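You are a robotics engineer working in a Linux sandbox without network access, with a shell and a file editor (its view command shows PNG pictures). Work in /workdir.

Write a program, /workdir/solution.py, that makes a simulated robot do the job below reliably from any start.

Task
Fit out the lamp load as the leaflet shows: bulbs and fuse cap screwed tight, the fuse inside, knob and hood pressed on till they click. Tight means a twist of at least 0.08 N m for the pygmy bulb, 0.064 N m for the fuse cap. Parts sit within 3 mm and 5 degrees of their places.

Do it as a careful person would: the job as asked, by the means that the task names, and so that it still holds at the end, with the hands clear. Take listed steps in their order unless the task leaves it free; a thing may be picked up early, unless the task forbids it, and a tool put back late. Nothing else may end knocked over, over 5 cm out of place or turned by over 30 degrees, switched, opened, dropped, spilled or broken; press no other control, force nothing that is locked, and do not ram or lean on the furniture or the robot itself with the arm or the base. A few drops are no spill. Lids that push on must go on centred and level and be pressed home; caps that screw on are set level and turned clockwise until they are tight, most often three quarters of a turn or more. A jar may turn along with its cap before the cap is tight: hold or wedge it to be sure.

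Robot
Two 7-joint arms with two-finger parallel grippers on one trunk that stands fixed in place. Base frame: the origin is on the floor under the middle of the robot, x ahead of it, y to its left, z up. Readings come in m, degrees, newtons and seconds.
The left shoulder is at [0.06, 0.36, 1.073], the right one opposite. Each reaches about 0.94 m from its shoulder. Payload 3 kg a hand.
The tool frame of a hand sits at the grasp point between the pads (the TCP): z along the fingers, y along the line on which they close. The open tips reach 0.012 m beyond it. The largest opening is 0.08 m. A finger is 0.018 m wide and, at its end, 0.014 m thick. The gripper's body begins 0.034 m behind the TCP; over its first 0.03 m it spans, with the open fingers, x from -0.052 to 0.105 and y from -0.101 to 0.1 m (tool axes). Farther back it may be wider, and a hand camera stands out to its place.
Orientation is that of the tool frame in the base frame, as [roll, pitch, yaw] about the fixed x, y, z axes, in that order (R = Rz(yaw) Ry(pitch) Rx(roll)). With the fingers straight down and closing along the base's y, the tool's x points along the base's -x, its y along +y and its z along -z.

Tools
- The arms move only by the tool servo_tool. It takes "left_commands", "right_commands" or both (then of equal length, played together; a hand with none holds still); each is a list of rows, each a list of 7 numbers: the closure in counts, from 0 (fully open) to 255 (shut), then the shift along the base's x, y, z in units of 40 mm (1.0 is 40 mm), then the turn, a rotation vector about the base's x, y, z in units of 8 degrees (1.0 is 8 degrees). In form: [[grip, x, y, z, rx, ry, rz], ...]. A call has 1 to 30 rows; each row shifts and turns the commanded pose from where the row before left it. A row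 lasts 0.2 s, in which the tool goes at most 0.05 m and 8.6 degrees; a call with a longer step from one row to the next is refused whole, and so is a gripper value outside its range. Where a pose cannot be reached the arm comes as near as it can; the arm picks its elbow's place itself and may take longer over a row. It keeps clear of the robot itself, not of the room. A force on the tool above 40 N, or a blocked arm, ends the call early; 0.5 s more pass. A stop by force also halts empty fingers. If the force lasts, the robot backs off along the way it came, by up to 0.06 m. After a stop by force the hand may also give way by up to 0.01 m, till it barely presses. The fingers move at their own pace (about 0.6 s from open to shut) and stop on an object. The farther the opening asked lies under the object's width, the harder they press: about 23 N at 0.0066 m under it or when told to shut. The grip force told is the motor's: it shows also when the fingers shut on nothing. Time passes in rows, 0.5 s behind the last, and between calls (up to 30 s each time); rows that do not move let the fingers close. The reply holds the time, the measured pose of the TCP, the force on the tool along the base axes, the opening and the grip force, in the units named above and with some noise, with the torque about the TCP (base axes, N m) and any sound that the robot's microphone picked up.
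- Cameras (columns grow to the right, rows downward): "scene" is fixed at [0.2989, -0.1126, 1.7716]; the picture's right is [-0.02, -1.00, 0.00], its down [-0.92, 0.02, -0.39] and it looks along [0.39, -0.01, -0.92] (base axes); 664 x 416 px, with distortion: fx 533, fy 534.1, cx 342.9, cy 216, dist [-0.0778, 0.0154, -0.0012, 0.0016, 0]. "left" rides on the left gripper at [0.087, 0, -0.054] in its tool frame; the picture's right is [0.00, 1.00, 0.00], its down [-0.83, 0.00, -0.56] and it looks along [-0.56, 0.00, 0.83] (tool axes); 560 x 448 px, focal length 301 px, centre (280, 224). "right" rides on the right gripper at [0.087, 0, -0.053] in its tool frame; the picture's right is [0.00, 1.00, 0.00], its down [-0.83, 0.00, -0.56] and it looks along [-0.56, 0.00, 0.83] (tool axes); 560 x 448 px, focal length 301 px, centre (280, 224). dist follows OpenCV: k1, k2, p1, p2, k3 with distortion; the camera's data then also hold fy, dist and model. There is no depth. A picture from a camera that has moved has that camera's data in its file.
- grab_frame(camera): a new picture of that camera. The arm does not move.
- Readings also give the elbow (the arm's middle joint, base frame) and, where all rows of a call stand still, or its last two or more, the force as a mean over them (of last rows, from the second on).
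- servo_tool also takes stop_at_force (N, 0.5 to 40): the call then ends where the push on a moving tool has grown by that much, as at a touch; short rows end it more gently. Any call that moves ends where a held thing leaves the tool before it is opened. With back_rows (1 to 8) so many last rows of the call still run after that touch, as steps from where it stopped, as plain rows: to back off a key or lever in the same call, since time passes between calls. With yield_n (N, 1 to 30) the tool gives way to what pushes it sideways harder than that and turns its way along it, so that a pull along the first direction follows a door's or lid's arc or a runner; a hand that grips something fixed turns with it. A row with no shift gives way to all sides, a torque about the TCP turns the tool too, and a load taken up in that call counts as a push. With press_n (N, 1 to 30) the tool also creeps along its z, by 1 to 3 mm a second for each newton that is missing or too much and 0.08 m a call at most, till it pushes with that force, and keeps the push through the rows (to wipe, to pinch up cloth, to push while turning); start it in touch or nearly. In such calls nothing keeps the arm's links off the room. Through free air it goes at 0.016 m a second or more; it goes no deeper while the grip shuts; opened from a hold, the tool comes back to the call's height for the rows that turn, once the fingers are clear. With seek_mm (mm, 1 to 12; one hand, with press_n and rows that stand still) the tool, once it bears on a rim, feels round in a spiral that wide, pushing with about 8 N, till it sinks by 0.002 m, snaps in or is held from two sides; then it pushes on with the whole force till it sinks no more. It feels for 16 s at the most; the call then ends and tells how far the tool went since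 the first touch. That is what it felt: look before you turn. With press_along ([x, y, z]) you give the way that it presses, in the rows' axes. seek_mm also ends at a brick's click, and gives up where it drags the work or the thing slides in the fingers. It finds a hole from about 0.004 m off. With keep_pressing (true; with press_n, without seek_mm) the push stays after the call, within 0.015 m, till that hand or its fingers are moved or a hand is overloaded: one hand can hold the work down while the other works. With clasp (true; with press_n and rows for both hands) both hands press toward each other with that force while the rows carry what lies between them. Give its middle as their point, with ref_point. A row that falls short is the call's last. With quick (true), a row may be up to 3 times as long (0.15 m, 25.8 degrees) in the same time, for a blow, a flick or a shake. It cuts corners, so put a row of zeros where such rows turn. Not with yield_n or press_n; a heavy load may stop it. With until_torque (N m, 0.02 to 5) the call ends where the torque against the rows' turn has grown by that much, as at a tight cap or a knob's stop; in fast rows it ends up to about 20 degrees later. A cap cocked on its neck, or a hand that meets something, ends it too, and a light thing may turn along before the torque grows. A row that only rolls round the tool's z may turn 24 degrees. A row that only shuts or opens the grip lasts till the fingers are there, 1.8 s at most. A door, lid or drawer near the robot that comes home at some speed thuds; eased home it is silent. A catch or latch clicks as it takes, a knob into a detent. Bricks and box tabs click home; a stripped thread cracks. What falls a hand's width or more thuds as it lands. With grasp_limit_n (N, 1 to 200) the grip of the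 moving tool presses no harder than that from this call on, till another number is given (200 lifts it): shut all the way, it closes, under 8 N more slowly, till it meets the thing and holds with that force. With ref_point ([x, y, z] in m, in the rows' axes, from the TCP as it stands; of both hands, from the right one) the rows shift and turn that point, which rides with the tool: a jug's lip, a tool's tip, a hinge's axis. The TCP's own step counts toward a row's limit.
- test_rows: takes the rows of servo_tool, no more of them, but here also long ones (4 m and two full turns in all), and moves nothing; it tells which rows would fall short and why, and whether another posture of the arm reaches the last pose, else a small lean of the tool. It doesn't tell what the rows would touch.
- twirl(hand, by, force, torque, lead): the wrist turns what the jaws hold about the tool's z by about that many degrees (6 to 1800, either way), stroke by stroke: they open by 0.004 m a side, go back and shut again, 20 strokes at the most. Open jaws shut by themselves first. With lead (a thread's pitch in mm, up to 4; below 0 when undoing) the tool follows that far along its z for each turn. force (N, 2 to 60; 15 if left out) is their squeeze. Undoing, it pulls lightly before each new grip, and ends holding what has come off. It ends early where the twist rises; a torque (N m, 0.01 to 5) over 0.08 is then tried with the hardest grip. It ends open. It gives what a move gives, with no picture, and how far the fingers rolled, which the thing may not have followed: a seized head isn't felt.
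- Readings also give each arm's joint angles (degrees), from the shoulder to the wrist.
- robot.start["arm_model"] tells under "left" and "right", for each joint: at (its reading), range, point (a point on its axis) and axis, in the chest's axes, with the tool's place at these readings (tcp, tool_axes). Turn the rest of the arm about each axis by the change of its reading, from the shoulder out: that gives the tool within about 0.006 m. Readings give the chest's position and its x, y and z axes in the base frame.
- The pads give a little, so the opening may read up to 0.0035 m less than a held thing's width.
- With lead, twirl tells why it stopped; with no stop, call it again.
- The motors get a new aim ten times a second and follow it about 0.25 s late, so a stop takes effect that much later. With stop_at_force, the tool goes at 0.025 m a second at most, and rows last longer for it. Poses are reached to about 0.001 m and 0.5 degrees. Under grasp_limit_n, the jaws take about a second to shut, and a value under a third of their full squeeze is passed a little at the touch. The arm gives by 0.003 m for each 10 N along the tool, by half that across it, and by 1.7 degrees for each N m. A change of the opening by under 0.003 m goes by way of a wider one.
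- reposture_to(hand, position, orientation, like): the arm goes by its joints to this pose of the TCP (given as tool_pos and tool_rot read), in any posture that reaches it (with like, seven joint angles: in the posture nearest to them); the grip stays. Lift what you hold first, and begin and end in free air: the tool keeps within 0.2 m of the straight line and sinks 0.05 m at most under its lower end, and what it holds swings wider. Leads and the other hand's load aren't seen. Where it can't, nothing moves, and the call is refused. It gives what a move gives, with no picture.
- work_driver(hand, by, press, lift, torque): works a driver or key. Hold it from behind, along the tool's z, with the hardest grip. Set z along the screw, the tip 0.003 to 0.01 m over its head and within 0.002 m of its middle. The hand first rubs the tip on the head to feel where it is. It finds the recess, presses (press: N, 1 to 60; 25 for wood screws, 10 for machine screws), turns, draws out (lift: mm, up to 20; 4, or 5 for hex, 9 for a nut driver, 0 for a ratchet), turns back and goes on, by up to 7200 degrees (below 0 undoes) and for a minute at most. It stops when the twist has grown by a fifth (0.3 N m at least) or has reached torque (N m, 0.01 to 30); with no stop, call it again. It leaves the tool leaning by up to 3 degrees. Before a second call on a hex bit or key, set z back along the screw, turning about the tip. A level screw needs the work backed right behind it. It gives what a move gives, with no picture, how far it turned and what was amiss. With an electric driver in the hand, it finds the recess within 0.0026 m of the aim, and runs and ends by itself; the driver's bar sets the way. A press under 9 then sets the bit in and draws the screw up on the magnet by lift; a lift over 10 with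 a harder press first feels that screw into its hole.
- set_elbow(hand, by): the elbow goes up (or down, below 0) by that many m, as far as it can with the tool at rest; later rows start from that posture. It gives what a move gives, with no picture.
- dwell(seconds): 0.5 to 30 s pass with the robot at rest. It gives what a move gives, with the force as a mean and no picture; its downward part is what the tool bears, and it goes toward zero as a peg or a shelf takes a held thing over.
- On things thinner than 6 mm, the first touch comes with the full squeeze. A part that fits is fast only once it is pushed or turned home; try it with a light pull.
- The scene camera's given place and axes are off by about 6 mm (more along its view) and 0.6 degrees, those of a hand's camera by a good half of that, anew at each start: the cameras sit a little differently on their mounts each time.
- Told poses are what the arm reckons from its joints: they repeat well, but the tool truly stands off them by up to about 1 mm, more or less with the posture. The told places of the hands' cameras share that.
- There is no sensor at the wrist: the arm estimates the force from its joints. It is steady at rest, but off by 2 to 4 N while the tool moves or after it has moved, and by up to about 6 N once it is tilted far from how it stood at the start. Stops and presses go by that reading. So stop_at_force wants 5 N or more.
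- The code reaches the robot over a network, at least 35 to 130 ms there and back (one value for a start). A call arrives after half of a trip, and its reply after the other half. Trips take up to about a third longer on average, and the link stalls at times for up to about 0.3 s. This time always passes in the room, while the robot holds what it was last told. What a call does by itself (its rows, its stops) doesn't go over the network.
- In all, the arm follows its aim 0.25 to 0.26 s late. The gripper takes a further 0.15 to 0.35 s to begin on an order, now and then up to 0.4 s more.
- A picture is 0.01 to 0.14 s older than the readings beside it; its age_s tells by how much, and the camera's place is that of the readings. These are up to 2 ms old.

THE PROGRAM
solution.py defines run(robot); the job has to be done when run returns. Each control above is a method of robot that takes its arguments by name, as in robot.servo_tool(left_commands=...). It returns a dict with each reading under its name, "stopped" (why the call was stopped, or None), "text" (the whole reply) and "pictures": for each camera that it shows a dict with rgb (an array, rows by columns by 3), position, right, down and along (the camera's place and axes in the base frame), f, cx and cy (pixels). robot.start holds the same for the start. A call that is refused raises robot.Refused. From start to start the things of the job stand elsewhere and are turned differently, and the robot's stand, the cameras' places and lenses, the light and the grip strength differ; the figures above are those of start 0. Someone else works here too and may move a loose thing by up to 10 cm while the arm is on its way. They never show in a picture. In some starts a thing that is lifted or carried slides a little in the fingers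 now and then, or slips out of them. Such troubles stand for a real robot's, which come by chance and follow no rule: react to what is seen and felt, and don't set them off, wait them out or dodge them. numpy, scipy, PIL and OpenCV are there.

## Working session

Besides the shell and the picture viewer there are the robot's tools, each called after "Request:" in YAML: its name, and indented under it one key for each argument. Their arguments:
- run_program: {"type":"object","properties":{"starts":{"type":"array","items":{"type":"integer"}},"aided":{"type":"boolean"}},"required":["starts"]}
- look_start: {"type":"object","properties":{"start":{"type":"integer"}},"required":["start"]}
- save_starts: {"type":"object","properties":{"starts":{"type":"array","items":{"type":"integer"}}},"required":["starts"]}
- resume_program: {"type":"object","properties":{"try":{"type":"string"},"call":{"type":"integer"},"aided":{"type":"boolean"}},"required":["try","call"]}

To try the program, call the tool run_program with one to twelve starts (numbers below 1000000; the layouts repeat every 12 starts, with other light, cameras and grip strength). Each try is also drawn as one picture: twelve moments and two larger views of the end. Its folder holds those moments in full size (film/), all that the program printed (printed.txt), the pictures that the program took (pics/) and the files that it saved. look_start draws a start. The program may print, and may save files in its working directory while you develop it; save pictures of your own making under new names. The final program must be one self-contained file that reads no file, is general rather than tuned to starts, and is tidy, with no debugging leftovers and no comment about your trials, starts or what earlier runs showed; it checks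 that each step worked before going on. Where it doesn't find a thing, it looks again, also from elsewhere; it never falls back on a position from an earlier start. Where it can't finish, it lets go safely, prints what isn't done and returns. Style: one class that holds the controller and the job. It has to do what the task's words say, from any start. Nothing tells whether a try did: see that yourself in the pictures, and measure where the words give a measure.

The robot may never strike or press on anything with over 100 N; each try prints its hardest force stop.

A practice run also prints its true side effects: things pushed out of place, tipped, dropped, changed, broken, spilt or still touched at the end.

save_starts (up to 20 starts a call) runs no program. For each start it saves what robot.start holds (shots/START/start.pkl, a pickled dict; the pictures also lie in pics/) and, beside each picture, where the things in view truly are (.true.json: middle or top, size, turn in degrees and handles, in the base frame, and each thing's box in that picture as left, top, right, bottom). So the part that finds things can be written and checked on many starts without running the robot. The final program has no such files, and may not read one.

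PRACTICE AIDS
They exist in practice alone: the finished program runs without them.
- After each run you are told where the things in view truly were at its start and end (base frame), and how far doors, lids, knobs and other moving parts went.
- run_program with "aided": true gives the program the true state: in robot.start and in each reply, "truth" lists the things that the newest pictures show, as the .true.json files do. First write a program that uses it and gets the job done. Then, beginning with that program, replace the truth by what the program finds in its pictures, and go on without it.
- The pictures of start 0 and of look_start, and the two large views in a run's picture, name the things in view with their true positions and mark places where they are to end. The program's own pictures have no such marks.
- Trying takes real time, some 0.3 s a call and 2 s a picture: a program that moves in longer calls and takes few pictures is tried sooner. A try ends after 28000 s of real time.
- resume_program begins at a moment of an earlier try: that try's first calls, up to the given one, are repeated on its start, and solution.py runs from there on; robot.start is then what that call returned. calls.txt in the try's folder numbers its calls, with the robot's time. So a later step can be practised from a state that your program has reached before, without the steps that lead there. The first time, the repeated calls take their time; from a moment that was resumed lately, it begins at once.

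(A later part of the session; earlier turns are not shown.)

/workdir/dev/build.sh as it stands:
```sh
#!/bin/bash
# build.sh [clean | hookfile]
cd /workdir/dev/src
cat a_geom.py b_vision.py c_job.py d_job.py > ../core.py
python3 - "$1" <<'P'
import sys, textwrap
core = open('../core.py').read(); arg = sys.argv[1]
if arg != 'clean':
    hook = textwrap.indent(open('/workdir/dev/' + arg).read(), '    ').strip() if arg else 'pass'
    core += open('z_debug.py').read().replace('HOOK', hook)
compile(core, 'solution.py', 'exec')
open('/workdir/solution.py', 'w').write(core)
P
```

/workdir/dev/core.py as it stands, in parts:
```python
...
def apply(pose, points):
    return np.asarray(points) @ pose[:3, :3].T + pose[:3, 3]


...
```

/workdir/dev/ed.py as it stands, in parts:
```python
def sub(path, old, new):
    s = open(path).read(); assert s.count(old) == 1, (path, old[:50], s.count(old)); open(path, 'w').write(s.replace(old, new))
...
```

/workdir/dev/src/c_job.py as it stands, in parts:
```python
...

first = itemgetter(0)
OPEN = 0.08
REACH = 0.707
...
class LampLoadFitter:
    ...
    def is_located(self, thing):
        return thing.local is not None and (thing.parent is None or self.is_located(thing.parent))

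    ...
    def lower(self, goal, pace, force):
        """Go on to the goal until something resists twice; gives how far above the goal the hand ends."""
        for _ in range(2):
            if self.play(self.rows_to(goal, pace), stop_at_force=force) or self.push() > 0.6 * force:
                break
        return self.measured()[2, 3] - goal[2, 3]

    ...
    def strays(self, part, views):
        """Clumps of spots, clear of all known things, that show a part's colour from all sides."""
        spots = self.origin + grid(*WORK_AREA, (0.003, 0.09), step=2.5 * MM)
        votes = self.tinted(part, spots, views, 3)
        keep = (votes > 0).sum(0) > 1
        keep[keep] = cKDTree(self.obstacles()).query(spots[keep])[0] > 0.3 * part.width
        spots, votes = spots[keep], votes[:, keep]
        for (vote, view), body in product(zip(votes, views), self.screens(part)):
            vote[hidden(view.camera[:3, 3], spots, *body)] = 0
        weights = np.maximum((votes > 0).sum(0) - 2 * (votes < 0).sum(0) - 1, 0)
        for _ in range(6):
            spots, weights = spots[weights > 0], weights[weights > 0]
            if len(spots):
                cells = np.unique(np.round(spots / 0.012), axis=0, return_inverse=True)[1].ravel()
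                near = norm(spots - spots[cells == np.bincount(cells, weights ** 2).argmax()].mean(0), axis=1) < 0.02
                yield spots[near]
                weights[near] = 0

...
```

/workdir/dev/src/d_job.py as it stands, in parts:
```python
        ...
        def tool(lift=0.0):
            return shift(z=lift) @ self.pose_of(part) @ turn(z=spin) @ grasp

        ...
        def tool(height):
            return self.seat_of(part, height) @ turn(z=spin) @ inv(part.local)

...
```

```bash
cd /workdir/dev/src; cat d_job.py; cat z_debug.py
```

```text
    def track_in_hand(self, part, view):
        """Follow a held part between the pads; False if it isn't seen.

        One view tells little of its depth, so a slide straight down is preferred to any other.
        """
        pose, others = self.pose_of(part), self.screens(part)
        spots = pose[:3, 3] + grid((0, 0), (0, 0), (-0.014, 0.004), step=0.4 * MM)
        guess = scan(part.model, [frame(rotation=pose[:3, :3])], spots, [view], others, self.mount)[0]
        best = max((fit(part.model, start, leeway(start, (0.3, 0.3, 2), (0.5, 0.5, 0.5)), [view], others,
                        self.mount, (3, 2, 2)) for start in (pose, guess)), key=lambda result: result.support)
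        if best.support < 0.75:
            stances = [frame(rotation=view.tool[:3, :3]) @ turn(y=pitch) @ part.local for pitch in range(-24, 25, 4)]
            spots = apply(view.tool, grid((-0.012, 0.012), (0, 0), (-0.012, 0.012), step=0.7 * MM))
            for guess in scan(part.model, stances, spots, [view], others, self.mount)[:4]:
                freedom = leeway(guess, (3, 0.5, 3), (1, 6, 1), view.tool)
                slid = fit(part.model, guess, freedom, [view], others, self.mount, (3, 2, 2))
                best = slid if slid.support > best.support + 0.15 else best
        if best.support > 0.35:
            self.put(part, best.pose, self.hand)
        return best.support > 0.35

    def track_on_rim(self, part):
        """Correct a held part's pose while its foot stands on the rim of its seat, which tells its depth."""
        view = self.look()
        if self.track_in_hand(part, view) and self.track(self.case, [view]):
            pose, ray = self.pose_of(part), self.pose_of(part)[:3, 3] - (view.camera @ self.mount)[:3, 3]
            pose = frame(ray * (self.seat_of(part, part.mouth)[2, 3] - pose[2, 3]) / ray[2]) @ pose
            freedom = leeway(pose, (2, 2, 0.1), (8, 8, 8))
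            best = fit(part.model, pose, freedom, [view], self.screens(part), self.mount, (6, 4, 3, 2, 2))
            if best.support > 0.6:
                self.put(part, best.pose, self.hand)

    def height_in_seat(self, part, view, expected):
        """How high a part's foot stands in its seat, or None if the part isn't seen there."""
        self.track(self.case, [view])
        others = self.screens(part)
        spots = self.seat_of(part, expected)[:3, 3] + grid((0, 0), (0, 0), (-6 * MM, 6 * MM), step=0.5 * MM)
        stance = frame(rotation=self.seat_of(part, 0)[:3, :3])
        pose = scan(part.model, [stance], spots, [view], others, self.mount)[0]
        best = fit(part.model, pose, leeway(pose, (0.3, 0.3, 3), (1, 1, 0.5)), [view], others, self.mount, (3, 2, 2))
        if best.support < 0.4:
            return None
        height = apply(inv(self.case.local), best.pose[:3, 3])[2]
        self.put(part, self.seat_of(part, height), self.case)
        return height

    # ------------------------------------------------------------ planning

    def awkwardness(self, tool):
        """How badly a pose suits the arm; infinite where the arm can't take it."""
        fingers = tool[:3, 2]
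        wrist = tool[:3, 3] - 0.207 * fingers - self.shoulder
        along = wrist @ fingers
        stretch = np.hypot(along, norm(wrist - along * fingers) - 0.088)
        swing = wrist_heading(tool) - np.arctan2(wrist[1], wrist[0]) / DEG
        outward = fingers[:2] @ wrist[:2] / norm(wrist[:2])
        if stretch > REACH or not -198 < swing < 108 or -fingers[2] < max(0.15, 0.8 * outward):
            return np.inf
        return (abs(swing) / 150 + 30 * max(stretch - 0.69, 0) + 2 * max(fingers[2] + 0.65, 0)
                + sum(is_near(tool, mishap, 0.015, 15) for mishap in self.mishaps))

    def crowding(self, tool, part, spare, points):
        """How cramped the hand is round a part and on the way down to it; infinite where it would touch."""
        room = ROOMY
        for lift, spare in ((0, spare), (0, 0), (0.012, spare), (0.025, spare)):
            room = gap(hand_bodies(shift(z=lift) @ tool, part.width + spare), points, self.floor, room)
            if room < 1.2 * MM:
                return np.inf
        return ROOMY / room - 1

    def best_turn(self, part, pose, grasp, spare, points):
        """The best way round for a grasp on a part at some pose: (cost, spin about the part's axis)."""
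        spins = (0, 180) if part is self.hood or 20 < tilt(pose) < 160 else range(0, 360, 10)
        middle = apply(pose, [part.model.middle])
        best = (np.inf, None)
        for cost, spin in sorted((self.awkwardness(pose @ turn(z=spin) @ grasp), spin) for spin in spins):
            if cost >= best[0]:
                break
            tool = pose @ turn(z=spin) @ grasp
            cost += self.crowding(tool, part, spare, points)
            cost += any(hidden(apply(tool, self.eye[:3, 3]), middle, *body)[0]
                        for body in self.screens(part) if body[0] is not CASE and body[0] is not RACK)
            best = min(best, (cost, spin), key=first)
        return best

    def best_stroke(self, part, grasp, points):
        """The widest free swing for screwing with a grasp: (cost, first spin, degrees)."""
        spins = np.arange(160, -50, -4)
        tools = [self.seat_of(part, part.home) @ turn(z=spin) @ grasp for spin in spins]
        costs = np.array([self.awkwardness(tool) for tool in tools])
        for k in np.flatnonzero(np.isfinite(costs)):
            costs[k] += self.crowding(tools[k], part, 7 * MM, points)
        return min((30 / count + 0.15 * costs[k:k + count + 1].max(), spins[k], 4 * count)
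                   for count in range(5, 25) for k in range(len(spins) - count))

    def best_at_seat(self, part, grasp, points):
        """The best way round to set a part in: (cost, spin, degrees that it can then be screwed)."""
        if part.pitch and tilt(grasp) > 135:
            stroke = self.best_stroke(part, grasp, points)
            if stroke[0] < np.inf:
                return stroke
        cost, spin = self.best_turn(part, self.seat_of(part, part.rest), grasp, 10 * MM, points)
        return cost + 3 * bool(part.pitch), spin, 0

    def best_rest(self, part, grasp, points):
        """The best way to put a part down on the worktop, for a new grip: (cost, the part's pose)."""
        spots = self.origin + grid(*SPARE_AREA, (0, 0), step=0.01)
        room = cKDTree(points).query(spots)[0]
        spot = frame(spots[np.argmax(np.minimum(room, 0.07) - 0.1 * np.abs(spots[:, 1] - self.shoulder[1] + 0.25))])
        centred = frame(-part.model.middle)
        rests = [spot] * (part.name not in ('bulb', 'fuse'))
        rests += [spot @ shift(z=part.model.size[0] / 2) @ turn(z=yaw) @ turn(y=90) @ centred
                  for yaw in (160, 190, 120, 230, 80, 270) if part is not self.hood]
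        best = (np.inf, None)
        for rank, pose in enumerate(rests):
            cost, spin = self.best_turn(part, pose, grasp, 14 * MM, points)
            if 3 * rank + cost < best[0]:
                best = 3 * rank + cost, pose @ turn(z=spin)
        return best

    def grasps(self, part):
        """The grasps for a part that stands, in its own frame, with their costs."""
        if part is self.hood:
            return [(abs(lean - 30) / 40 + aside / 0.04, shift(x=-aside, z=part.holds[0]) @ hand_down(0, lean))
                    for lean in range(25, 51, 5) for aside in (0.015, 0.025, 0.035, 0.045, 0.055)]
        return [(abs(lean - 18) / 40 + rank / 3, shift(z=hold) @ hand_down(0, lean))
                for lean in range(10, 41, 5) for rank, hold in enumerate(part.holds)]

    def side_grasps(self, part):
        """Grasps across a round part, with the fingertips drawn back from the surface that it may lie on."""
        found = []
        for lean in (*range(-140, -39, 5), *range(40, 141, 5)) if part is not self.hood else ():
            overlap = (0.4 * part.width - 0.9 * MM - 9 * MM * abs(np.cos(lean * DEG))) / abs(np.sin(lean * DEG))
            grasp = shift(z=0.73 * part.model.size[2]) @ hand_down(0, lean) @ shift(z=overlap - 12 * MM)
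            if overlap > -0.5 * MM and gap([(PALM, grasp)], part.model.skin, -1, ROOMY) == ROOMY:
                found.append((3, grasp))
        return found

    def plan_pick(self, part):
        """The grasp, spin and opening that suit where a part is and its seat, or else a place to rest."""
        points, pose = self.obstacles(part), self.pose_of(part)
        for best_at_goal, spare in product((self.best_at_seat, self.best_rest), (14 * MM, 5 * MM)):
            best = (np.inf, None, None)
            for cost, grasp in sorted(self.grasps(part) + self.side_grasps(part), key=first):
                if cost >= best[0]:
                    break
                here, spin = self.best_turn(part, pose, grasp, spare, points)
                if cost + here < best[0]:
                    best = min(best, (cost + here + best_at_goal(part, grasp, points)[0], grasp, spin), key=first)
            if best[0] < np.inf:
                return best[1], best[2], part.width + spare
        raise RuntimeError(f'the {part.name} cannot be gripped where it is')

    # ------------------------------------------------------------ handling

    def holds(self, part):
        return abs(self.reply['left_grip_width'] - part.width) < 3.5 * MM and self.reply['left_grasp_force'] > 3

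    def pick(self, part):
        """Grip a loose part, looking at it on the way down; leaves it in the hand if that worked."""
        grasp, spin, opening = self.plan_pick(part)

        def tool(lift=0.0):
            return shift(z=lift) @ self.pose_of(part) @ turn(z=spin) @ grasp

        if not self.travel(tool(0.045), opening):
            return self.mishaps.append(tool())
        views = [self.look()]
        if self.track(part, views):
            self.play(self.rows_to(tool(0.032), 0.007))
            if self.lower(tool(), 0.005, 8) < 2 * MM:
                self.play([self.row()])
                views.append(self.look())
                if self.track(part, views[1:]) and self.track(part, views):
                    self.settle(tool())
                    self.set_fingers(0, grasp_limit_n=part.squeeze)
                    if self.holds(part):
                        held = inv(self.hand.local) @ self.pose_of(part) @ turn(z=spin)
                        part.parent, part.local = self.hand, shift(y=-held[1, 3]) @ held
                        return
                    self.set_fingers(opening)
            self.rise()
        self.mishaps.append(tool())
        self.forget(part)

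    def put_down(self, part):
        """Lay the held part on a free place of the worktop and let go."""
        pose = self.best_rest(part, inv(part.local), self.obstacles(part))[1]
        if pose is None:
            raise RuntimeError(f'there is no place to put the {part.name} down')
        tool = pose @ inv(part.local)
        if self.travel(shift(z=0.012) @ tool):
            self.lower(shift(z=-0.5 * MM) @ tool, 2 * MM, 7)
            self.set_fingers(part.width + 14 * MM)
            self.forget(part)
            self.rise()
        elif not self.holds(part):
            self.forget(part)

    def line_up(self, part, spin):
        """Bring the held part just over its seat by sight; False if it slid far, or something isn't seen."""
        grasp = inv(part.local)
        for height in (part.clear + 4 * MM, *[part.mouth + 2.5 * MM] * 3):
            view = self.look()
            if not (self.holds(part) and self.track_in_hand(part, view) and is_near(grasp, inv(part.local), 4 * MM, 5)):
                return False
            if not self.track(self.case, [view]):
                self.survey(part)
                return False
            miss = step_between(self.seat_of(part, height), self.pose_of(part))
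            if norm(miss[:2]) < 0.4 * MM and abs(miss[2]) < 2 * MM and height < part.mouth + 3 * MM:
                break
            self.settle(self.seat_of(part, height) @ turn(z=spin) @ inv(part.local))
        return True

    def set_in(self, part):
        """Carry the held part to its seat and lower it in; it stays in the hand if that didn't work."""
        if not self.holds(part):
            return self.forget(part)
        cost, spin, degrees = self.best_at_seat(part, inv(part.local), self.obstacles(part))
        if cost == np.inf:
            return self.put_down(part)

        def tool(height):
            return self.seat_of(part, height) @ turn(z=spin) @ inv(part.local)

        if not (self.travel(tool(part.clear + 12 * MM)) and self.line_up(part, spin)):
            return
        depth = part.rest if part.pitch or part is self.fuse else part.mouth - 5 * MM
        if self.lower(tool(depth), 1.5 * MM, 7) > 2.5 * MM or not self.holds(part):
            if part is self.fuse:
                self.track_on_rim(part)
            return self.rise(0.02)
        if degrees:
            self.swing(part, degrees, part.pitch * degrees / 360)
        elif part is self.knob or part is self.hood:
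            self.press(tool(part.home))
        self.put(part, self.seat_of(part, apply(inv(self.case.local), self.pose_of(part)[:3, 3])[2]), self.case)
        self.set_fingers(part.width + 7 * MM)

    def swing(self, part, degrees, sink, **options):
        """Turn the hand clockwise about a part's seat while it sinks; False if it was stopped."""
        axis = frame(self.seat_of(part, 0)[:3, 3])
        end = shift(z=-sink) @ axis @ turn(z=-degrees) @ inv(axis) @ self.aim
        return self.play(self.rows_to(end, 0.01), **options)

    def screw(self, part):
        """Screw a part in, stroke by stroke, till it is down and the pads slip on it."""
        points = self.obstacles(part)
        plans = [(cost + self.best_stroke(part, grasp, points)[0], k) for k, (cost, grasp) in enumerate(self.grasps(part))]
        grasp = self.grasps(part)[min(plans)[1]][1]
        cost, spin, degrees = self.best_stroke(part, grasp, points)
        if cost == np.inf:
            raise RuntimeError(f'there is no room to turn the {part.name}')
        height, opening = part.local[2, 3], part.width + 7 * MM
        sink = part.pitch * degrees / 360

        def tool(by=0):
            return self.seat_of(part, height) @ turn(z=spin - by) @ grasp

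        change = step_between(self.aim, tool(degrees))
        if norm(change[:3]) > 2 * MM or norm(change[3:5]) > 4 * DEG or abs(change[5]) > 9 * DEG:
            self.rise(0.03)
            self.travel(shift(z=0.03) @ tool(), opening)
            self.lower(tool(), 0.005, 8)
        def stroke(by, sink=0.0, **options):
            self.opening = opening
            rows = [self.row()] + self.rows_to(tool(), 0.01)
            self.opening = 0
            self.play(rows + [self.row()], grasp_limit_n=squeeze)
            return self.swing(part, by, sink, **options)

        squeeze = part.squeeze
        while height is not None and height > part.home + 0.8 * MM:
            before = height
            for _ in range(min(int(np.ceil((height - part.home) / sink)), 300 // degrees)):
                stroke(degrees, sink)
                height = max(height - sink, part.home)
            expected, height = height, self.height_in_seat(part, self.look(), height)
            if height is not None and height > part.home + 1.5 * MM and height > (before + expected) / 2:
                height = None
        while height is not None and squeeze < 24 and not part.done:
            for _ in range(int(np.ceil(max(height - part.home + 0.4 * MM, 0) / sink))):
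                stroke(degrees)
            part.done = not stroke(min(degrees, 40), until_torque=part.twist)
            # A stop by torque swings the hand back a little, so the last stroke slips on unstopped.
            stroke(min(degrees, 60))
            height, squeeze = self.height_in_seat(part, self.look(), part.home), squeeze + 2
            part.done &= height is not None and height < part.home + 0.8 * MM
        self.set_fingers(opening)
        self.rise()
        if not part.done:
            raise RuntimeError(f'the {part.name} does not screw tight')

    def press(self, goal):
        """Push down toward the goal and past it, till there is a click or the push is firm."""
        self.clicked = False
        self.play(self.rows_to(shift(z=2 * MM) @ goal, 1.5 * MM), stop_at_force=20)
        for _ in range(12):
            if self.clicked or self.push() > 24:
                break
            self.move(shift(z=-1.5 * MM) @ self.aim, 1.5 * MM)
        self.move(shift(z=max(self.push(), 0) * 0.2 * MM) @ self.aim)

    def check_seated(self, part):
        self.rise()
        height = self.height_in_seat(part, self.look(), part.home)
        part.done = height is not None and height < part.home + 1.5 * MM
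        if not part.done:
            self.forget(part)

    def assemble(self, part):
        """Take one part through to its place, going back a step whenever one fails."""
        self.mishaps = []
        for _ in range(24):
            if part.done:
                return
            if part.parent is self.hand:
                self.set_in(part)
            elif part.parent is self.case and part.pitch:
                self.screw(part)
            elif part.parent is self.case:
                self.check_seated(part)
            else:
                self.survey(part)
                if part.parent is not self.case:
                    self.pick(part)
        raise RuntimeError(f'the {part.name} could not be fitted')

    def withdraw(self):
        """Put down what is still held and take the hand away."""
        for part in self.load():
            self.put_down(part)
        self.travel(shift(*self.shoulder + (0.5, -0.15, -0.03)) @ hand_down(0, 0), OPEN)

    def begin(self):
        self.park_right_hand()
        self.locate(self.find_case())

    def run(self):
        try:
            self.begin()
            for part in self.parts:
                self.assemble(part)
        except (RuntimeError, self.robot.Refused) as trouble:
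            print(f'Stopped: {trouble}. Not done:', ', '.join(part.name for part in self.parts if not part.done))
        self.withdraw()


def run(robot):
    LampLoadFitter(robot).run()


# ================================================================ DEBUG (dev only)
import time as _time, pickle as _pickle, copy as _copy, json as _json
_LOG = open('log.txt', 'w'); _TR = open('truth.jsonl', 'w')
def _f(T): return '(%.1f %.1f %.1f) h%.1f t%.1f' % (*(T[:3, 3] * 1e3), heading(T), tilt(T))
def _log(*a): print(*a, file=_LOG, flush=True)
_NAMES = {'bulb': 'pygmy bulb', 'fuse': 'slim fuse', 'fuse cap': 'fuse cap', 'knob': 'cream knob', 'hood': 'amber hood', 'case': 'lamp load case', 'rack': 'bulb rack', 'leaflet': 'leaflet'}
class _Robot:
    def __init__(s, r): s.r = r; s.start = r.start; s.Refused = r.Refused; s.n = 0; s.truth = []; s.t = 0; s.job = None
    def __getattr__(s, name):
        def call(**kw):
            o = getattr(s.r, name)(**kw); s.n += 1
            if 'truth' in o and name == 'grab_frame': s.truth = o['truth']; print(_json.dumps([s.n, s.truth]), file=_TR, flush=True)
            if 'left_tool_pos' in o:
                s.t = o['t']
                extra = [l[:150] for l in o['text'].split('\n') if not l.startswith(('left', 'right', 'chest', 't:', 'stops so'))]
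                _log('   #%d %.0fs %s%d' % (s.n, o['t'], name[:5], len(kw.get('left_commands', []))), {k: v for k, v in kw.items() if 'commands' not in k} or '',
                     '(%.1f %.1f %.1f)' % tuple(np.array(o['left_tool_pos']) * 1e3), '%.0f/%.0f' % (o['left_tool_rot'][1], o['left_tool_rot'][2] % 360 - 180), 'F', *o['left_contact_force'], 'Mz', o['left_moment'][2], 'w%.1f' % (o['left_grip_width'] * 1e3), o['left_grasp_force'], ('off %.1f %.1f %.1f|%.1f %.1f %.1f' % tuple(step_between(s.job.aim, frame(o['left_tool_pos'], Rotation.from_euler('xyz', o['left_tool_rot'], degrees=True).as_matrix())) / np.repeat([MM, DEG], 3))) if name == 'servo_tool' else '', extra or '')
            else: _log('   #%d %s' % (s.n, name))
            return o
        return call
_fits = []
_fit = fit
def fit(*a, **k):
    r = _fit(*a, **k); _fits.append(r); return r
class _Debug(LampLoadFitter):
    resumed = False
    def begin(s):
        if not s.resumed: LampLoadFitter.begin(s)
    def truth(s, thing):
        c = [t for t in s.robot.truth if t['name'] == _NAMES[thing.name]]
        if not c: return ''
        if not s.is_located(thing): return 'TRUE ' + str([(t['centre'], t['tilt']) for t in c])
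        m = apply(s.pose_of(thing), thing.model.middle)
        t = min(c, key=lambda t: norm(np.array(t['centre']) - m))
        return 'err(%.1f %.1f %.1f) true yaw %s tilt %s' % (*((m - t['centre']) * 1e3), t['yaw'], t['tilt']) + (' rel(%.1f %.1f %.1f)' % tuple((t['centre'] - s.hand.local[:3, 3]) * 1e3) if thing.parent is s.hand else '')
    def save(s, tag):
        d = {k: v for k, v in s.__dict__.items() if k != 'robot'}
        d['reply'] = {k: v for k, v in d['reply'].items() if k != 'pictures'}
        ms = {id(v): k for k, v in globals().items() if k in ('CASE', 'RACK', 'BULB', 'FUSE', 'CAP', 'KNOB', 'HOOD', 'LEAFLET')}
        class P(_pickle.Pickler):
            def persistent_id(self, o): return ms.get(id(o))
        P(open('state_%03d.pkl' % s.robot.n, 'wb')).dump(d)
    def restore(s, path):
        class U(_pickle.Unpickler):
            def persistent_load(self, k): return globals()[k]
        s.__dict__.update(U(open('/workdir/runs/' + path, 'rb')).load()); s.robot.n = int(path[-7:-4])
        s.resumed = True
def _wrap(name, step):
    orig = getattr(LampLoadFitter, name, None)
    if orig is None: return
    def f(s, *a, **k):
        thing = a[0] if a and hasattr(a[0], 'name') else None
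        if step:
            _log('>> %s %s #%d %.0fs wall %.0f' % (name, thing.name if thing else '', s.robot.n, s.robot.t, _time.time() - _T0)); s.save(name)
        del _fits[:]; t0 = _time.time()
        r = orig(s, *a, **k)
        if not step:
            _log(' %s %s ->' % (name, thing.name if thing else ''), round(r * 1e3, 2) if isinstance(r, float) else (r if isinstance(r, (bool, np.bool_)) or r is None else ''), ' '.join('%.2f/%d' % (x.support, x.seen) for x in _fits[:7]),
                 *([_f(s.pose_of(thing)) if s.is_located(thing) else 'LOST', ('inhand ' + _f(thing.local) if thing.parent is s.hand else ''), s.truth(thing)] if thing else []), 'cpu %.1f' % (_time.time() - t0) if _time.time() - t0 > 0.6 else '')
        return r
    setattr(_Debug, name, f)
for _n in ('find_case', 'survey', 'pick', 'set_in', 'screw', 'press', 'check_seated', 'withdraw', 'push_home', 'put_down', 'unscrew'): _wrap(_n, True)
for _n in ('track', 'search', 'track_in_hand', 'height_in_seat', 'plan_pick', 'track_on_rim'): _wrap(_n, False)
_T0 = _time.time()
def run(robot):
    job = _Debug.__new__(_Debug); job.robot = _Robot(robot); job.robot.job = job
    if robot.start['t'] == 0: job.__init__(job.robot)
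    HOOK
    job.run()
    _log('END %.0fs wall %.0f' % (job.robot.t, _time.time() - _T0), [p.done for p in job.parts])
    print('t %.0f wall %.0f calls %d' % (job.robot.t, _time.time() - _T0, job.robot.n))
```

```bash
cd /workdir/dev; for f in smoke.py t6.py t10.py t11.py t12.py h_drop.py h_noscrew.py ed.py lg.sh last.sh off.py; do echo "=== $f"; cat $f; done; ls ../runs
```

```text
=== smoke.py
# offline smoke test of the debug build: runs until the first real motion is needed
import sys, os, runpy; sys.path.insert(0, '/workdir/dev')
from t6 import Fake
os.makedirs('/tmp/smoke', exist_ok=True); os.chdir('/tmp/smoke')
class F(Fake):
    n = 0
    def grab_frame(s, camera):
        s.n += 1
        if s.n > 6: print('smoke ok'); sys.exit()
        return Fake.grab_frame(s, camera)
runpy.run_path('/workdir/solution.py')['run'](F(0))
=== t6.py
# offline: first survey and pick plans on the saved survey pictures
import sys, time, pickle, numpy as np
from off import picture, survey_files, truth, fmt
import core; from core import *
class Fake:
    Refused = KeyError
    def __init__(s, i):
        s.start = pickle.load(open(f'/workdir/shots/{i}/start.pkl', 'rb')); s.f = survey_files(i); s.k = -1
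    def servo_tool(s, **kw): return s.start
    def grab_frame(s, camera): s.k += 1; return {'pictures': {'left': picture(s.f[s.k % 5])}}
N = {'bulb': 'pygmy bulb', 'fuse': 'slim fuse', 'fuse cap': 'fuse cap', 'knob': 'cream knob', 'hood': 'amber hood', 'case': 'lamp load case', 'rack': 'bulb rack'}
def setup(i):
    j = LampLoadFitter(Fake(i)); views = j.find_case(); t0 = time.time(); j.locate(views); j.dt = time.time() - t0; j.views = views
    return j
if __name__ == '__main__':
  for i in map(int, sys.argv[1:]):
    j = setup(i); line = '%d %.1fs ' % (i, j.dt)
    for t in j.things:
        if not j.is_located(t): line += t.name + ' LOST; '; continue
        m = apply(j.pose_of(t), t.model.middle)
        if t.name == 'leaflet': line += 'leaflet ' + fmt(t.local)[:31] + ' %.2f; ' % j.refine(t, t.local, j.views).support; continue
        e = min(norm((np.array(x['centre']) - m)[:2]) for x in truth(i) if x['name'] == N[t.name])
        line += '%s %.1f; ' % (t.name, e * 1e3)
    print(line); line = '   '
    for p in j.bulbs + [j.fuse, j.cap, j.knob, j.hood]:
        t0 = time.time()
        try:
            g, spin, op = j.plan_pick(p); tool = j.pose_of(p) @ turn(z=spin) @ g
            at = j.best_at_seat(p, g, j.obstacles(p))
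            line += '%s L%.0f z%.0f x%.0f h%.0f c%.1f>%s c%.1f %.1fs| ' % (p.name[-4:], 180 - tilt(g), g[2, 3] * 1e3, g[0, 3] * 1e3, heading(tool), j.crowding(tool, p, .014, j.obstacles(p)), (at[1] - 90, *at[2:]), at[0], time.time() - t0)
        except RuntimeError as e: line += str(e)
        j.put(p, j.seat_of(p, p.home), j.case); p.done = True
    print(line.replace('np.int64', ''))
=== t10.py
# offline: search for dropped parts on the drop runs
import sys, re, time, ast, glob, os
from off import load, pic, grabs, state, fmt
import core; from core import *
N = {'bulb': 'pygmy bulb', 'fuse': 'slim fuse', 'fuse cap': 'fuse cap', 'knob': 'cream knob', 'hood': 'amber hood'}
def fell(run):
    for l in open(f'/workdir/runs/{run}/log.txt'):
        m = re.match(r'FELL ([a-z ]+) (\d+) (.*)', l)
        if m: yield m.group(1), int(m.group(2)), ast.literal_eval(m.group(3))
def job(run, n):
    j = state(f'{run}/state_{n:03d}.pkl'); j.mishaps = []
    for t in j.things:
        if not hasattr(t, 'stance'): t.stance = shift(z=t.level if t.level else 0)
    j.fuse.tint = 'pale'
    j.origin = np.r_[j.origin[:2], j.floor]
    return j
def views(run, n): return [load(pic(run, k)) for k in [k for k in grabs(run) if k > n][:5]]
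if __name__ == '__main__':
  for run in sys.argv[1:]:
    for name, n, truth in fell(run):
        j = job(run, n); V = views(run, n); part = next(p for p in j.parts if not p.done); assert part.name == name
        trail = []; refine = j.refine; places = j.likely_places
        def pl(*a):
            for x in places(*a): trail.append(0); yield x
        def rf(*a):
            r = refine(*a); trail[-1] = max(trail[-1], r.support); return r
        j.likely_places, j.refine = pl, rf
        t0 = time.time(); j.search(part, V); dt = time.time() - t0; line = '%s %s %d %.0fs [%s] ' % (run[4:], name, n, dt, ' '.join('%.2f' % x for x in trail))
        if j.is_located(part):
            P = j.pose_of(part); m = apply(P, part.model.middle); t = min(truth, key=lambda t: norm(m - t['centre']))
            line += 'err %s tilt %.0f/%d on %s' % (((m - t['centre']) * 1e3).round(1), tilt(P), t['tilt'], part.parent and part.parent.name)
            t0 = time.time()
            if part.parent is not j.case:
              try:
                g, spin, op = j.plan_pick(part); tool = P @ turn(z=spin) @ g; at = j.best_at_seat(part, g, j.obstacles(part))
                line += ' | lean %.0f world %.0f h%.0f seat %.1f %s %.0fs' % (180 - np.arctan2(g[0, 2], g[2, 2]) / DEG % 360, 180 - tilt(tool), heading(tool), at[0], at[1], time.time() - t0)
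              except RuntimeError as e: line += ' | ' + str(e)
        else: line += 'NOT FOUND ' + str([(t['centre'], t['tilt']) for t in truth][-1:])
        print(line, flush=True)
=== t11.py
# offline: can a part be picked after it was moved by up to 10 cm?
import sys, time
from off import state
import core; from core import *
from t10 import job
rng = np.random.default_rng(int(sys.argv[1])); import glob, re, collections
tally = collections.Counter()
for run in sys.argv[3:]:
    log = open(f'/workdir/runs/{run}/log.txt').read()
    for name in sys.argv[2].split(','):
        n = int(re.search(r'>> pick %s #(\d+)' % name, log).group(1))
        for rep in range(6):
            j = job(run, n); part = next(p for p in j.parts if not p.done); mover = part.parent or part; P0 = mover.local.copy()
            others = np.vstack([apply(j.pose_of(t), t.model.skin) for t in j.located(mover) if t.parent is not mover]); tree = cKDTree(others[others[:, 2] < j.floor + 0.05][:, :2])
            while True:
                a = rng.uniform(0, 2 * np.pi); r = rng.uniform(0.04, 0.1); P = shift(r * np.cos(a), r * np.sin(a)) @ P0 @ turn(z=rng.uniform(-15, 15))
                pts = apply(P, mover.model.skin); d = tree.query(pts[:, :2])[0].min()
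                if d > 0.006 and pts[:, 0].min() > 0.605 and pts[:, 1].max() < 0.3 and pts[:, 0].max() < 1.0: break
            mover.local = P; t0 = time.time()
            try:
                g, spin, op = j.plan_pick(part); at = j.best_at_seat(part, g, j.obstacles(part)); lean = 180 - np.arctan2(g[0, 2], g[2, 2]) / DEG % 360
                res = 'park' if at[0] == np.inf else 'side' if lean < 0 or (lean > 40.1 and name != 'hood') else 'narrow' if op < part.width + 0.01 else 'ok'
            except RuntimeError: res = 'FAIL'; lean = 0
            tally[name, res] += 1
            if res != 'ok': print(run[4:], name, res, (j.pose_of(part)[:2, 3] * 1e3).round(), 'h%.0f' % heading(P), 'gap %.0f lean %.0f %.0fs' % (d * 1e3, lean, time.time() - t0), flush=True)
print(sorted(tally.items()))
=== t12.py
# offline: which arm can grip a moved hood?
import sys, time, re, collections
import core; from core import *
from t10 import job
rng = np.random.default_rng(1); tally = collections.Counter()
G = [(aside, lean, shift(x=-aside, z=hold) @ hand_down(0, lean)) for lean in range(-10, 51, 5) for aside in (-0.03, 0, 0.015, 0.03, 0.045, 0.055, 0.065, 0.072) for hold in (0.07,)]
for run in sys.argv[1:]:
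    log = open(f'/workdir/runs/{run}/log.txt').read(); n = int(re.search(r'>> pick hood #(\d+)', log).group(1))
    j = job(run, n); part = j.hood; P0 = part.local.copy(); pts0 = j.obstacles(part); tree = cKDTree(pts0[pts0[:, 2] < j.floor + 0.08][:, :2]); S = j.shoulder.copy()
    line = '%s hood %s leaflet %s: ' % (run[4:], (P0[:2, 3] * 1e3).round(), (j.leaflet.local[:2, 3] * 1e3).round())
    for rep in range(14):
        while True:
            a = rng.uniform(0, 2 * np.pi); r = rng.uniform(0.05, 0.1); P = shift(r * np.cos(a), r * np.sin(a)) @ P0 @ turn(z=rng.uniform(-15, 15))
            pts = apply(P, part.model.skin); d = tree.query(pts[:, :2])[0].min()
            if d > 0.006 and pts[:, 0].min() > 0.605 and pts[:, 0].max() < 1.0: break
        part.local = P; j.shoulder = S
        try: j.plan_pick(part); res = 'ok'
        except RuntimeError:
            res = 'none'
            for name, sh in (('right', S * (1, -1, 1)), ('ext', S)):
                j.shoulder = sh
                if any(j.best_turn(part, P, g, 0.008, pts0)[0] < np.inf for *_, g in G): res = name
            line += '%s(%.0f %.0f h%.0f) ' % (res, *(P[:2, 3] * 1e3), (heading(P) + 90) % 180 - 90)
        tally[res] += 1
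    print(line, flush=True)
print(tally)
=== h_drop.py
def _skip(s, part): s.set_fingers(part.width + 7 * MM); s.rise(); part.done = True
_Debug.screw = _skip
_rng = np.random.default_rng(int(robot.start['left_tool_pos'][0] * 1e4))
_set_in = _Debug.set_in
def _drop(s, part):
    if _rng.random() > 0.65: return _set_in(s, part)
    grasp = inv(part.local); cost, spin = s.best_at_seat(part, grasp)
    def play(rows, **o):
        k = int(_rng.integers(2, len(rows))); _log('DROP', part.name, k, len(rows))
        rows = [r if i < k else [round(255 * (1 - (part.width + 3 * MM) / OPEN))] + r[1:] for i, r in enumerate(rows)]
        s.opening = part.width + 3 * MM
        return LampLoadFitter.play(s, rows[:k + 4] + [s.row()] * 2)
    s.play = play
    try: s.travel(s.seat_of(part, part.clear + 12 * MM) @ turn(z=spin) @ grasp)
    finally: del s.play
    s.aim = s.measured(); s.forget(part); s.rise(0.04); s.save('drop')
    n = s.robot.n; s.look_round(VIEWPOINTS)
    _log('FELL', part.name, n, [t for t in s.robot.truth if t['name'] == _NAMES[part.name]])
    part.done = True
_Debug.set_in = _drop
_asm = _Debug.assemble
def _try(s, part):
    try: _asm(s, part)
    except RuntimeError as e:
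        _log('FAILED', e); part.done = True
        if s.load(): s.set_fingers(OPEN); s.forget(part)
_Debug.assemble = _try
=== h_noscrew.py
def _skip(s, part): s.set_fingers(part.width + 7 * MM); s.rise(); part.done = True
_Debug.screw = _skip
=== ed.py
def sub(path, old, new):
    s = open(path).read(); assert s.count(old) == 1, (path, old[:50], s.count(old)); open(path, 'w').write(s.replace(old, new))
def between(path, start, end, new):
    s = open(path).read(); i = s.index(start); j = s.index(end, i) if end else len(s); open(path, 'w').write(s[:i] + new + s[j:])
A, B, C, D, Z = ('/workdir/dev/src/' + n for n in ('a_geom.py', 'b_vision.py', 'c_job.py', 'd_job.py', 'z_debug.py'))
=== lg.sh
#!/bin/bash
# brief log of a run
grep "^>>\|False\|None\|heard\|search\|END\|LOST\|stop" /workdir/runs/$1/log.txt | grep -v "stop_at_force': [0-9]*} [^\[]*$" | sed 's/stopped in row/stop/; s/(left hand): the //' | cut -c1-${2:-170}
=== last.sh
#!/bin/bash
cat $(ls -d /workdir/runs/* | tail -1)/printed.txt | sed "s/'stops so far: [^']*'//; s/np.float64//g" | cut -c1-${1:-220}
=== off.py
"""offline helpers"""
import sys, json, glob, pickle, time
sys.path.insert(0, '/workdir/dev')
import numpy as np, cv2
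def picture(f):
    if f.endswith('.pkl'): return pickle.load(open(f, 'rb'))[0]
    p = json.load(open(f[:-4] + '.json')); p['rgb'] = cv2.imread(f)[:, :, ::-1]; return p
def survey_files(i): return sorted(glob.glob(f'/workdir/runs/010_start{i}/pics/*_left.png'))[1:]
def truth(i): return json.load(open(f'/workdir/runs/010_start{i}/truth.json'))
exec(open('/workdir/dev/src/a_geom.py').read() + open('/workdir/dev/src/b_vision.py').read())
_s = pickle.load(open('/workdir/shots/0/start.pkl', 'rb'))
CAM = inv(frame(_s['left_tool_pos'], Rotation.from_euler('xyz', _s['left_tool_rot'], degrees=True).as_matrix())) @ read_picture(_s['pictures']['left']).camera
def load(f, opening=0.08):
    v = read_picture(picture(f)); v.tool = v.camera @ inv(CAM); v.fingers = v.hand = hand_bodies(v.tool, opening)[:2]; return v
def draw(view, mount, items, sc=2, others=(), rot=True, hand=True):
    im = cv2.resize(np.clip(view.image[:, :, ::-1] * 1.3, 0, 255).astype(np.uint8), None, fx=sc, fy=sc, interpolation=cv2.INTER_CUBIC)
    cam = view.camera @ mount
    for model, pose in items:
        pts, n = trace(view, cam, model, pose, [o for o in list(others) + (view.hand if hand else []) if o[1] is not pose], 3)
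        for u, v in (project(view, cam, apply(pose, pts)) + 0.5) * sc - 0.5:
            cv2.circle(im, (int(u * 16), int(v * 16)), 12, (0, 255, 0), -1, cv2.LINE_AA, 4)
    return im[::-1, ::-1] if rot else im
def fmt(T): return '(%.1f %.1f %.1f) yaw %.2f tilt %.2f' % (*(T[:3, 3] * 1e3), heading(T), tilt(T))
def fm(m): s = step_between(np.eye(4), m); return str((s[:3] * 1e3).round(2)) + str((s[3:] / DEG).round(2))
def state(path):
    import core
    class U(pickle.Unpickler):
        def persistent_load(self, k): return getattr(core, k)
    j = core.LampLoadFitter.__new__(core.LampLoadFitter); j.__dict__.update(U(open('/workdir/runs/' + path, 'rb')).load()); return j
def pics(run): return sorted(glob.glob(f'/workdir/runs/{run}/pics/*_left.png'))
def grabs(run): return [int(l.split()[0][1:]) for l in open(f'/workdir/runs/{run}/log.txt') if l.strip().endswith('grab_frame')]
def pic(run, n):
    g = grabs(run); return pics(run)[-len(g):][g.index(n)]
002_start1
003_start0
004_start0
005_start0
006_start0
007_start0
008_start0
009_start0
010_start0
010_start1
010_start10
010_start11
010_start2
010_start3
010_start4
010_start5
010_start6
010_start7
010_start8
010_start9
011_start0
012_start0
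013_start0
014_start0
015_start0
016_start1
016_start2
016_start3
016_start4
017_start10
017_start11
017_start13
017_start5
017_start6
017_start7
017_start8
017_start9
018_start10
018_start5
018_start6
018_start7
018_start8
018_start9
019_start1
019_start2
020_start20
020_start21
020_start22
020_start23
020_start24
020_start25
020_start26
020_start27
022_start12
022_start14
022_start15
022_start16
022_start17
022_start18
022_start19
022_start28
```

```bash
cd /workdir/dev; cat > /tmp/e1.py <<'E'
from ed import *
sub(C, """        keep = (votes > 0).sum(0) > 1
""", """        keep = (votes > 0).sum(0) > 1
        if self.is_located(self.leaflet):
            keep &= apply(inv(self.leaflet.local), spots)[:, 1] > 0.01
""")
sub(C, "first = itemgetter(0)\n", "BY_COST = itemgetter(0)\n")
s = open(D).read().replace("key=first", "key=BY_COST"); open(D, 'w').write(s)
sub(D, """            self.lower(tool(), 0.005, 8)
        def stroke""", """            self.lower(tool(), 0.005, 8)

        def stroke""")
sub(D, """                    for lean in range(25, 51, 5) for aside in (0.015, 0.025, 0.035, 0.045, 0.055)]""",
 """                    for lean in range(10, 51, 5) for aside in (0.015, 0.025, 0.035, 0.045, 0.055, 0.065)]""")
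E
PYTHONPATH=. python3 /tmp/e1.py && ./build.sh && (python3 t6.py 0 1 2 3 4 5 > /tmp/t6a.txt & python3 t6.py 6 7 8 9 10 11 > /tmp/t6b.txt; wait; cat /tmp/t6a.txt /tmp/t6b.txt | cut -c1-420); python3 smoke.py
```

```text
0 25.0s case 0.3; rack 0.7; hood 1.0; leaflet (805.5 -173.8 742.6) yaw 0.16 t 0.69; bulb 0.7; bulb 0.9; bulb 0.8; fuse 0.4; fuse cap 0.8; knob 0.7; 
   bulb L20 z44 x0 h-10 c0.0>((22), 96) c1.4 0.9s| bulb L20 z44 x0 h-10 c0.0>((30), 96) c1.3 1.5s| bulb L20 z44 x0 h-10 c0.0>((-38), 52) c2.5 0.8s| fuse L10 z31 x0 h-10 c0.2>(-20, 0) c0.0 0.3s|  cap L20 z24 x0 h-20 c0.0>((30), 96) c1.4 1.5s| knob L15 z19 x0 h-30 c0.1>(-10, 0) c0.1 0.7s| hood L30 z70 x-15 h11 c0.0>(-90, 0) c1.6 0.3s| 
1 23.4s case 0.3; rack 0.6; hood 1.4; leaflet (805.3 -174.6 742.9) yaw 0.23 t 0.59; bulb 1.2; bulb 0.8; bulb 1.6; fuse 1.4; fuse cap 0.7; knob 0.8; 
   bulb L20 z44 x0 h-10 c0.0>((22), 96) c1.4 0.9s| bulb L20 z44 x0 h-10 c0.0>((30), 96) c1.3 1.5s| bulb L20 z44 x0 h-30 c0.0>((-38), 52) c2.5 0.9s| fuse L15 z31 x0 h-0 c0.4>(-20, 0) c0.0 0.2s|  cap L20 z24 x0 h-20 c0.0>((30), 96) c1.4 1.4s| knob L15 z19 x0 h-20 c0.1>(-10, 0) c0.1 0.7s| hood L30 z70 x-15 h5 c0.0>(-90, 0) c1.6 0.3s| 
2 21.4s case 0.8; rack 0.8; hood 0.8; leaflet (805.4 -173.6 741.0) yaw -0.09  0.63; bulb 0.8; bulb 1.3; bulb 1.0; fuse 1.5; fuse cap 0.2; knob 0.9; 
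   bulb L20 z44 x0 h-10 c0.0>((22), 96) c1.4 0.9s| bulb L20 z44 x0 h-10 c0.0>((30), 96) c1.3 1.4s| bulb L20 z44 x0 h-10 c0.0>((-38), 52) c2.5 0.8s| fuse L15 z31 x0 h-10 c0.4>(-20, 0) c0.0 0.3s|  cap L20 z24 x0 h-50 c0.0>((30), 96) c1.4 1.6s| knob L15 z19 x0 h-30 c0.2>(-10, 0) c0.1 1.0s| hood L30 z70 x-15 h-4 c0.0>(-90, 0) c1.6 0.3s| 
3 24.7s case 1.0; rack 0.5; hood 1.5; leaflet (778.2 -169.6 742.2) yaw -1.12  0.63; bulb 0.9; bulb 0.4; bulb 0.8; fuse 0.6; fuse cap 1.7; knob 1.4; 
   bulb L20 z44 x0 h-10 c0.0>((22), 96) c1.4 0.9s| bulb L20 z44 x0 h-10 c0.0>((30), 96) c1.3 1.5s| bulb L20 z44 x0 h-40 c0.0>((-38), 52) c2.5 0.9s| fuse L30 z31 x0 h-10 c1.0>(-20, 0) c0.3 0.2s|  cap L20 z24 x0 h-30 c0.0>((30), 96) c1.4 1.5s| knob L15 z19 x0 h-30 c0.2>(-10, 0) c0.1 1.0s| hood L30 z70 x-15 h7 c0.0>(-90, 0) c1.6 0.3s| 
4 27.3s case 1.2; rack 0.9; hood 1.8; leaflet (812.0 -172.5 743.3) yaw 1.18 t 0.60; bulb 0.9; bulb 0.5; bulb 1.0; fuse 0.7; fuse cap 0.6; knob 2.1; 
   bulb L20 z44 x0 h-10 c0.0>((22), 96) c1.4 0.9s| bulb L20 z44 x0 h-10 c0.0>((30), 96) c1.3 1.5s| bulb L20 z44 x0 h-10 c0.0>((-38), 52) c2.5 0.9s| fuse L10 z31 x0 h-30 c0.2>(-20, 0) c0.0 0.3s|  cap L20 z24 x0 h-20 c0.0>((30), 96) c1.4 1.6s| knob L15 z19 x0 h-30 c0.1>(-10, 0) c0.2 0.9s| hood L30 z70 x-15 h-9 c0.0>(-90, 0) c1.6 0.3s| 
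5 23.6s case 0.2; rack 0.9; hood 0.9; leaflet (804.0 -174.3 741.7) yaw -0.31  0.67; bulb 0.7; bulb 0.9; bulb 0.9; fuse 0.8; fuse cap 0.2; knob 0.1; 
   bulb L20 z44 x0 h-10 c0.0>((22), 96) c1.4 0.9s| bulb L20 z44 x0 h-10 c0.0>((30), 96) c1.3 1.5s| bulb L20 z44 x0 h-10 c0.0>((-38), 52) c2.5 0.8s| fuse L25 z31 x0 h0 c0.5>(-30, 0) c0.3 0.2s|  cap L20 z24 x0 h-20 c0.0>((30), 96) c1.4 1.5s| knob L15 z19 x0 h-20 c0.1>(-10, 0) c0.1 0.8s| hood L35 z70 x-15 h9 c0.0>(-90, 0) c1.6 0.2s| 
6 35.7s case 0.6; rack 0.7; hood 0.8; leaflet (803.7 -173.7 740.7) yaw -0.20  0.61; bulb 0.8; bulb 0.9; bulb 1.1; fuse 5.8; fuse cap 0.5; knob 0.9; 
   bulb L20 z44 x0 h-10 c0.0>((22), 96) c1.4 0.9s| bulb L20 z44 x0 h-10 c0.0>((30), 96) c1.3 1.5s| bulb L20 z44 x0 h-10 c0.0>((-38), 52) c2.5 0.8s| fuse L10 z31 x0 h-10 c0.2>(-20, 0) c0.0 0.4s|  cap L20 z24 x0 h-20 c0.0>((30), 96) c1.4 1.6s| knob L15 z19 x0 h-30 c0.0>(-10, 0) c0.1 0.7s| hood L30 z70 x-15 h-12 c0.0>(-90, 0) c1.6 0.3s| 
7 25.1s case 1.0; rack 1.4; hood 1.4; leaflet (814.8 -173.0 742.7) yaw 0.30 t 0.65; bulb 0.6; bulb 1.0; bulb 1.2; fuse 0.8; fuse cap 1.1; knob 1.4; 
   bulb L20 z44 x0 h-10 c0.0>((22), 96) c1.4 0.9s| bulb L20 z44 x0 h-10 c0.0>((30), 96) c1.3 1.4s| bulb L20 z44 x0 h-10 c0.0>((-38), 52) c2.5 0.8s| fuse L15 z31 x0 h-30 c0.3>(-20, 0) c0.0 0.3s|  cap L20 z24 x0 h-30 c0.0>((30), 96) c1.4 1.5s| knob L15 z19 x0 h-30 c0.1>(-10, 0) c0.1 0.8s| hood L30 z70 x-25 h-11 c0.0>(-90, 0) c1.6 0.3s| 
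8 24.8s case 0.4; rack 0.2; hood 0.3; leaflet (845.2 -169.6 741.5) yaw -2.56  0.73; bulb 0.3; bulb 0.5; bulb 0.2; fuse 0.4; fuse cap 0.2; knob 0.4; 
   bulb L20 z44 x0 h-10 c0.0>((22), 96) c1.4 0.9s| bulb L20 z44 x0 h-10 c0.0>((30), 96) c1.3 1.5s| bulb L20 z44 x0 h-10 c0.0>((-38), 52) c2.5 0.8s| fuse L15 z31 x0 h-10 c0.4>(-20, 0) c0.0 0.4s|  cap L20 z24 x0 h-20 c0.0>((30), 96) c1.4 1.5s| knob L15 z19 x0 h-30 c0.1>(-10, 0) c0.1 0.8s| hood L30 z70 x-15 h-0 c0.0>(-90, 0) c1.6 0.3s| 
9 37.5s case 0.1; rack 1.0; hood 0.5; leaflet (808.5 -177.8 741.3) yaw -0.09  0.58; bulb 0.6; bulb 0.9; bulb 0.9; fuse 0.8; fuse cap 0.6; knob 0.2; 
   bulb L20 z44 x0 h-10 c0.0>((22), 96) c1.4 0.9s| bulb L20 z44 x0 h-10 c0.0>((30), 96) c1.3 1.5s| bulb L20 z44 x0 h-10 c0.0>((-38), 52) c2.5 0.8s| fuse L10 z31 x0 h-10 c0.2>(-20, 0) c0.0 0.3s|  cap L20 z24 x0 h-20 c0.0>((30), 96) c1.4 1.4s| knob L15 z19 x0 h-30 c0.1>(-10, 0) c0.1 0.8s| hood L30 z70 x-15 h-8 c0.0>(-90, 0) c1.6 0.3s| 
10 24.5s case 0.4; rack 1.4; hood 0.3; leaflet (719.8 -172.2 742.1) yaw -1.62  0.63; bulb 0.8; bulb 0.9; bulb 1.6; fuse 0.4; fuse cap 0.9; knob 0.7; 
   bulb L20 z44 x0 h-10 c0.0>((22), 96) c1.4 0.9s| bulb L20 z44 x0 h-10 c0.0>((30), 96) c1.3 1.5s| bulb L25 z44 x0 h-10 c0.0>((-38), 56) c2.4 0.8s| fuse L15 z31 x0 h20 c0.4>(-20, 0) c0.0 0.3s|  cap L20 z24 x0 h-21 c0.0>((30), 96) c1.4 1.6s| knob L15 z19 x0 h-30 c0.1>(-10, 0) c0.1 0.8s| hood L30 z70 x-55 h-1 c0.0>(-90, 0) c1.5 0.2s| 
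11 25.6s case 0.8; rack 1.5; hood 1.5; leaflet (767.6 -178.5 741.9) yaw 1.64 t 0.60; bulb 0.8; bulb 0.8; bulb 1.0; fuse 1.2; fuse cap 0.7; knob 0.8; 
   bulb L20 z44 x0 h-10 c0.0>((22), 96) c1.4 0.9s| bulb L20 z44 x0 h-10 c0.0>((30), 96) c1.3 1.5s| bulb L20 z44 x0 h-10 c0.0>((-38), 52) c2.5 0.9s| fuse L10 z31 x0 h-40 c0.2>(-20, 0) c0.0 0.3s|  cap L20 z24 x0 h-20 c0.0>((30), 96) c1.4 1.5s| knob L15 z19 x0 h-20 c0.1>(-10, 0) c0.1 0.5s| hood L45 z70 x-15 h6 c0.0>(-90, 0) c1.5 0.2s| 
smoke ok
```

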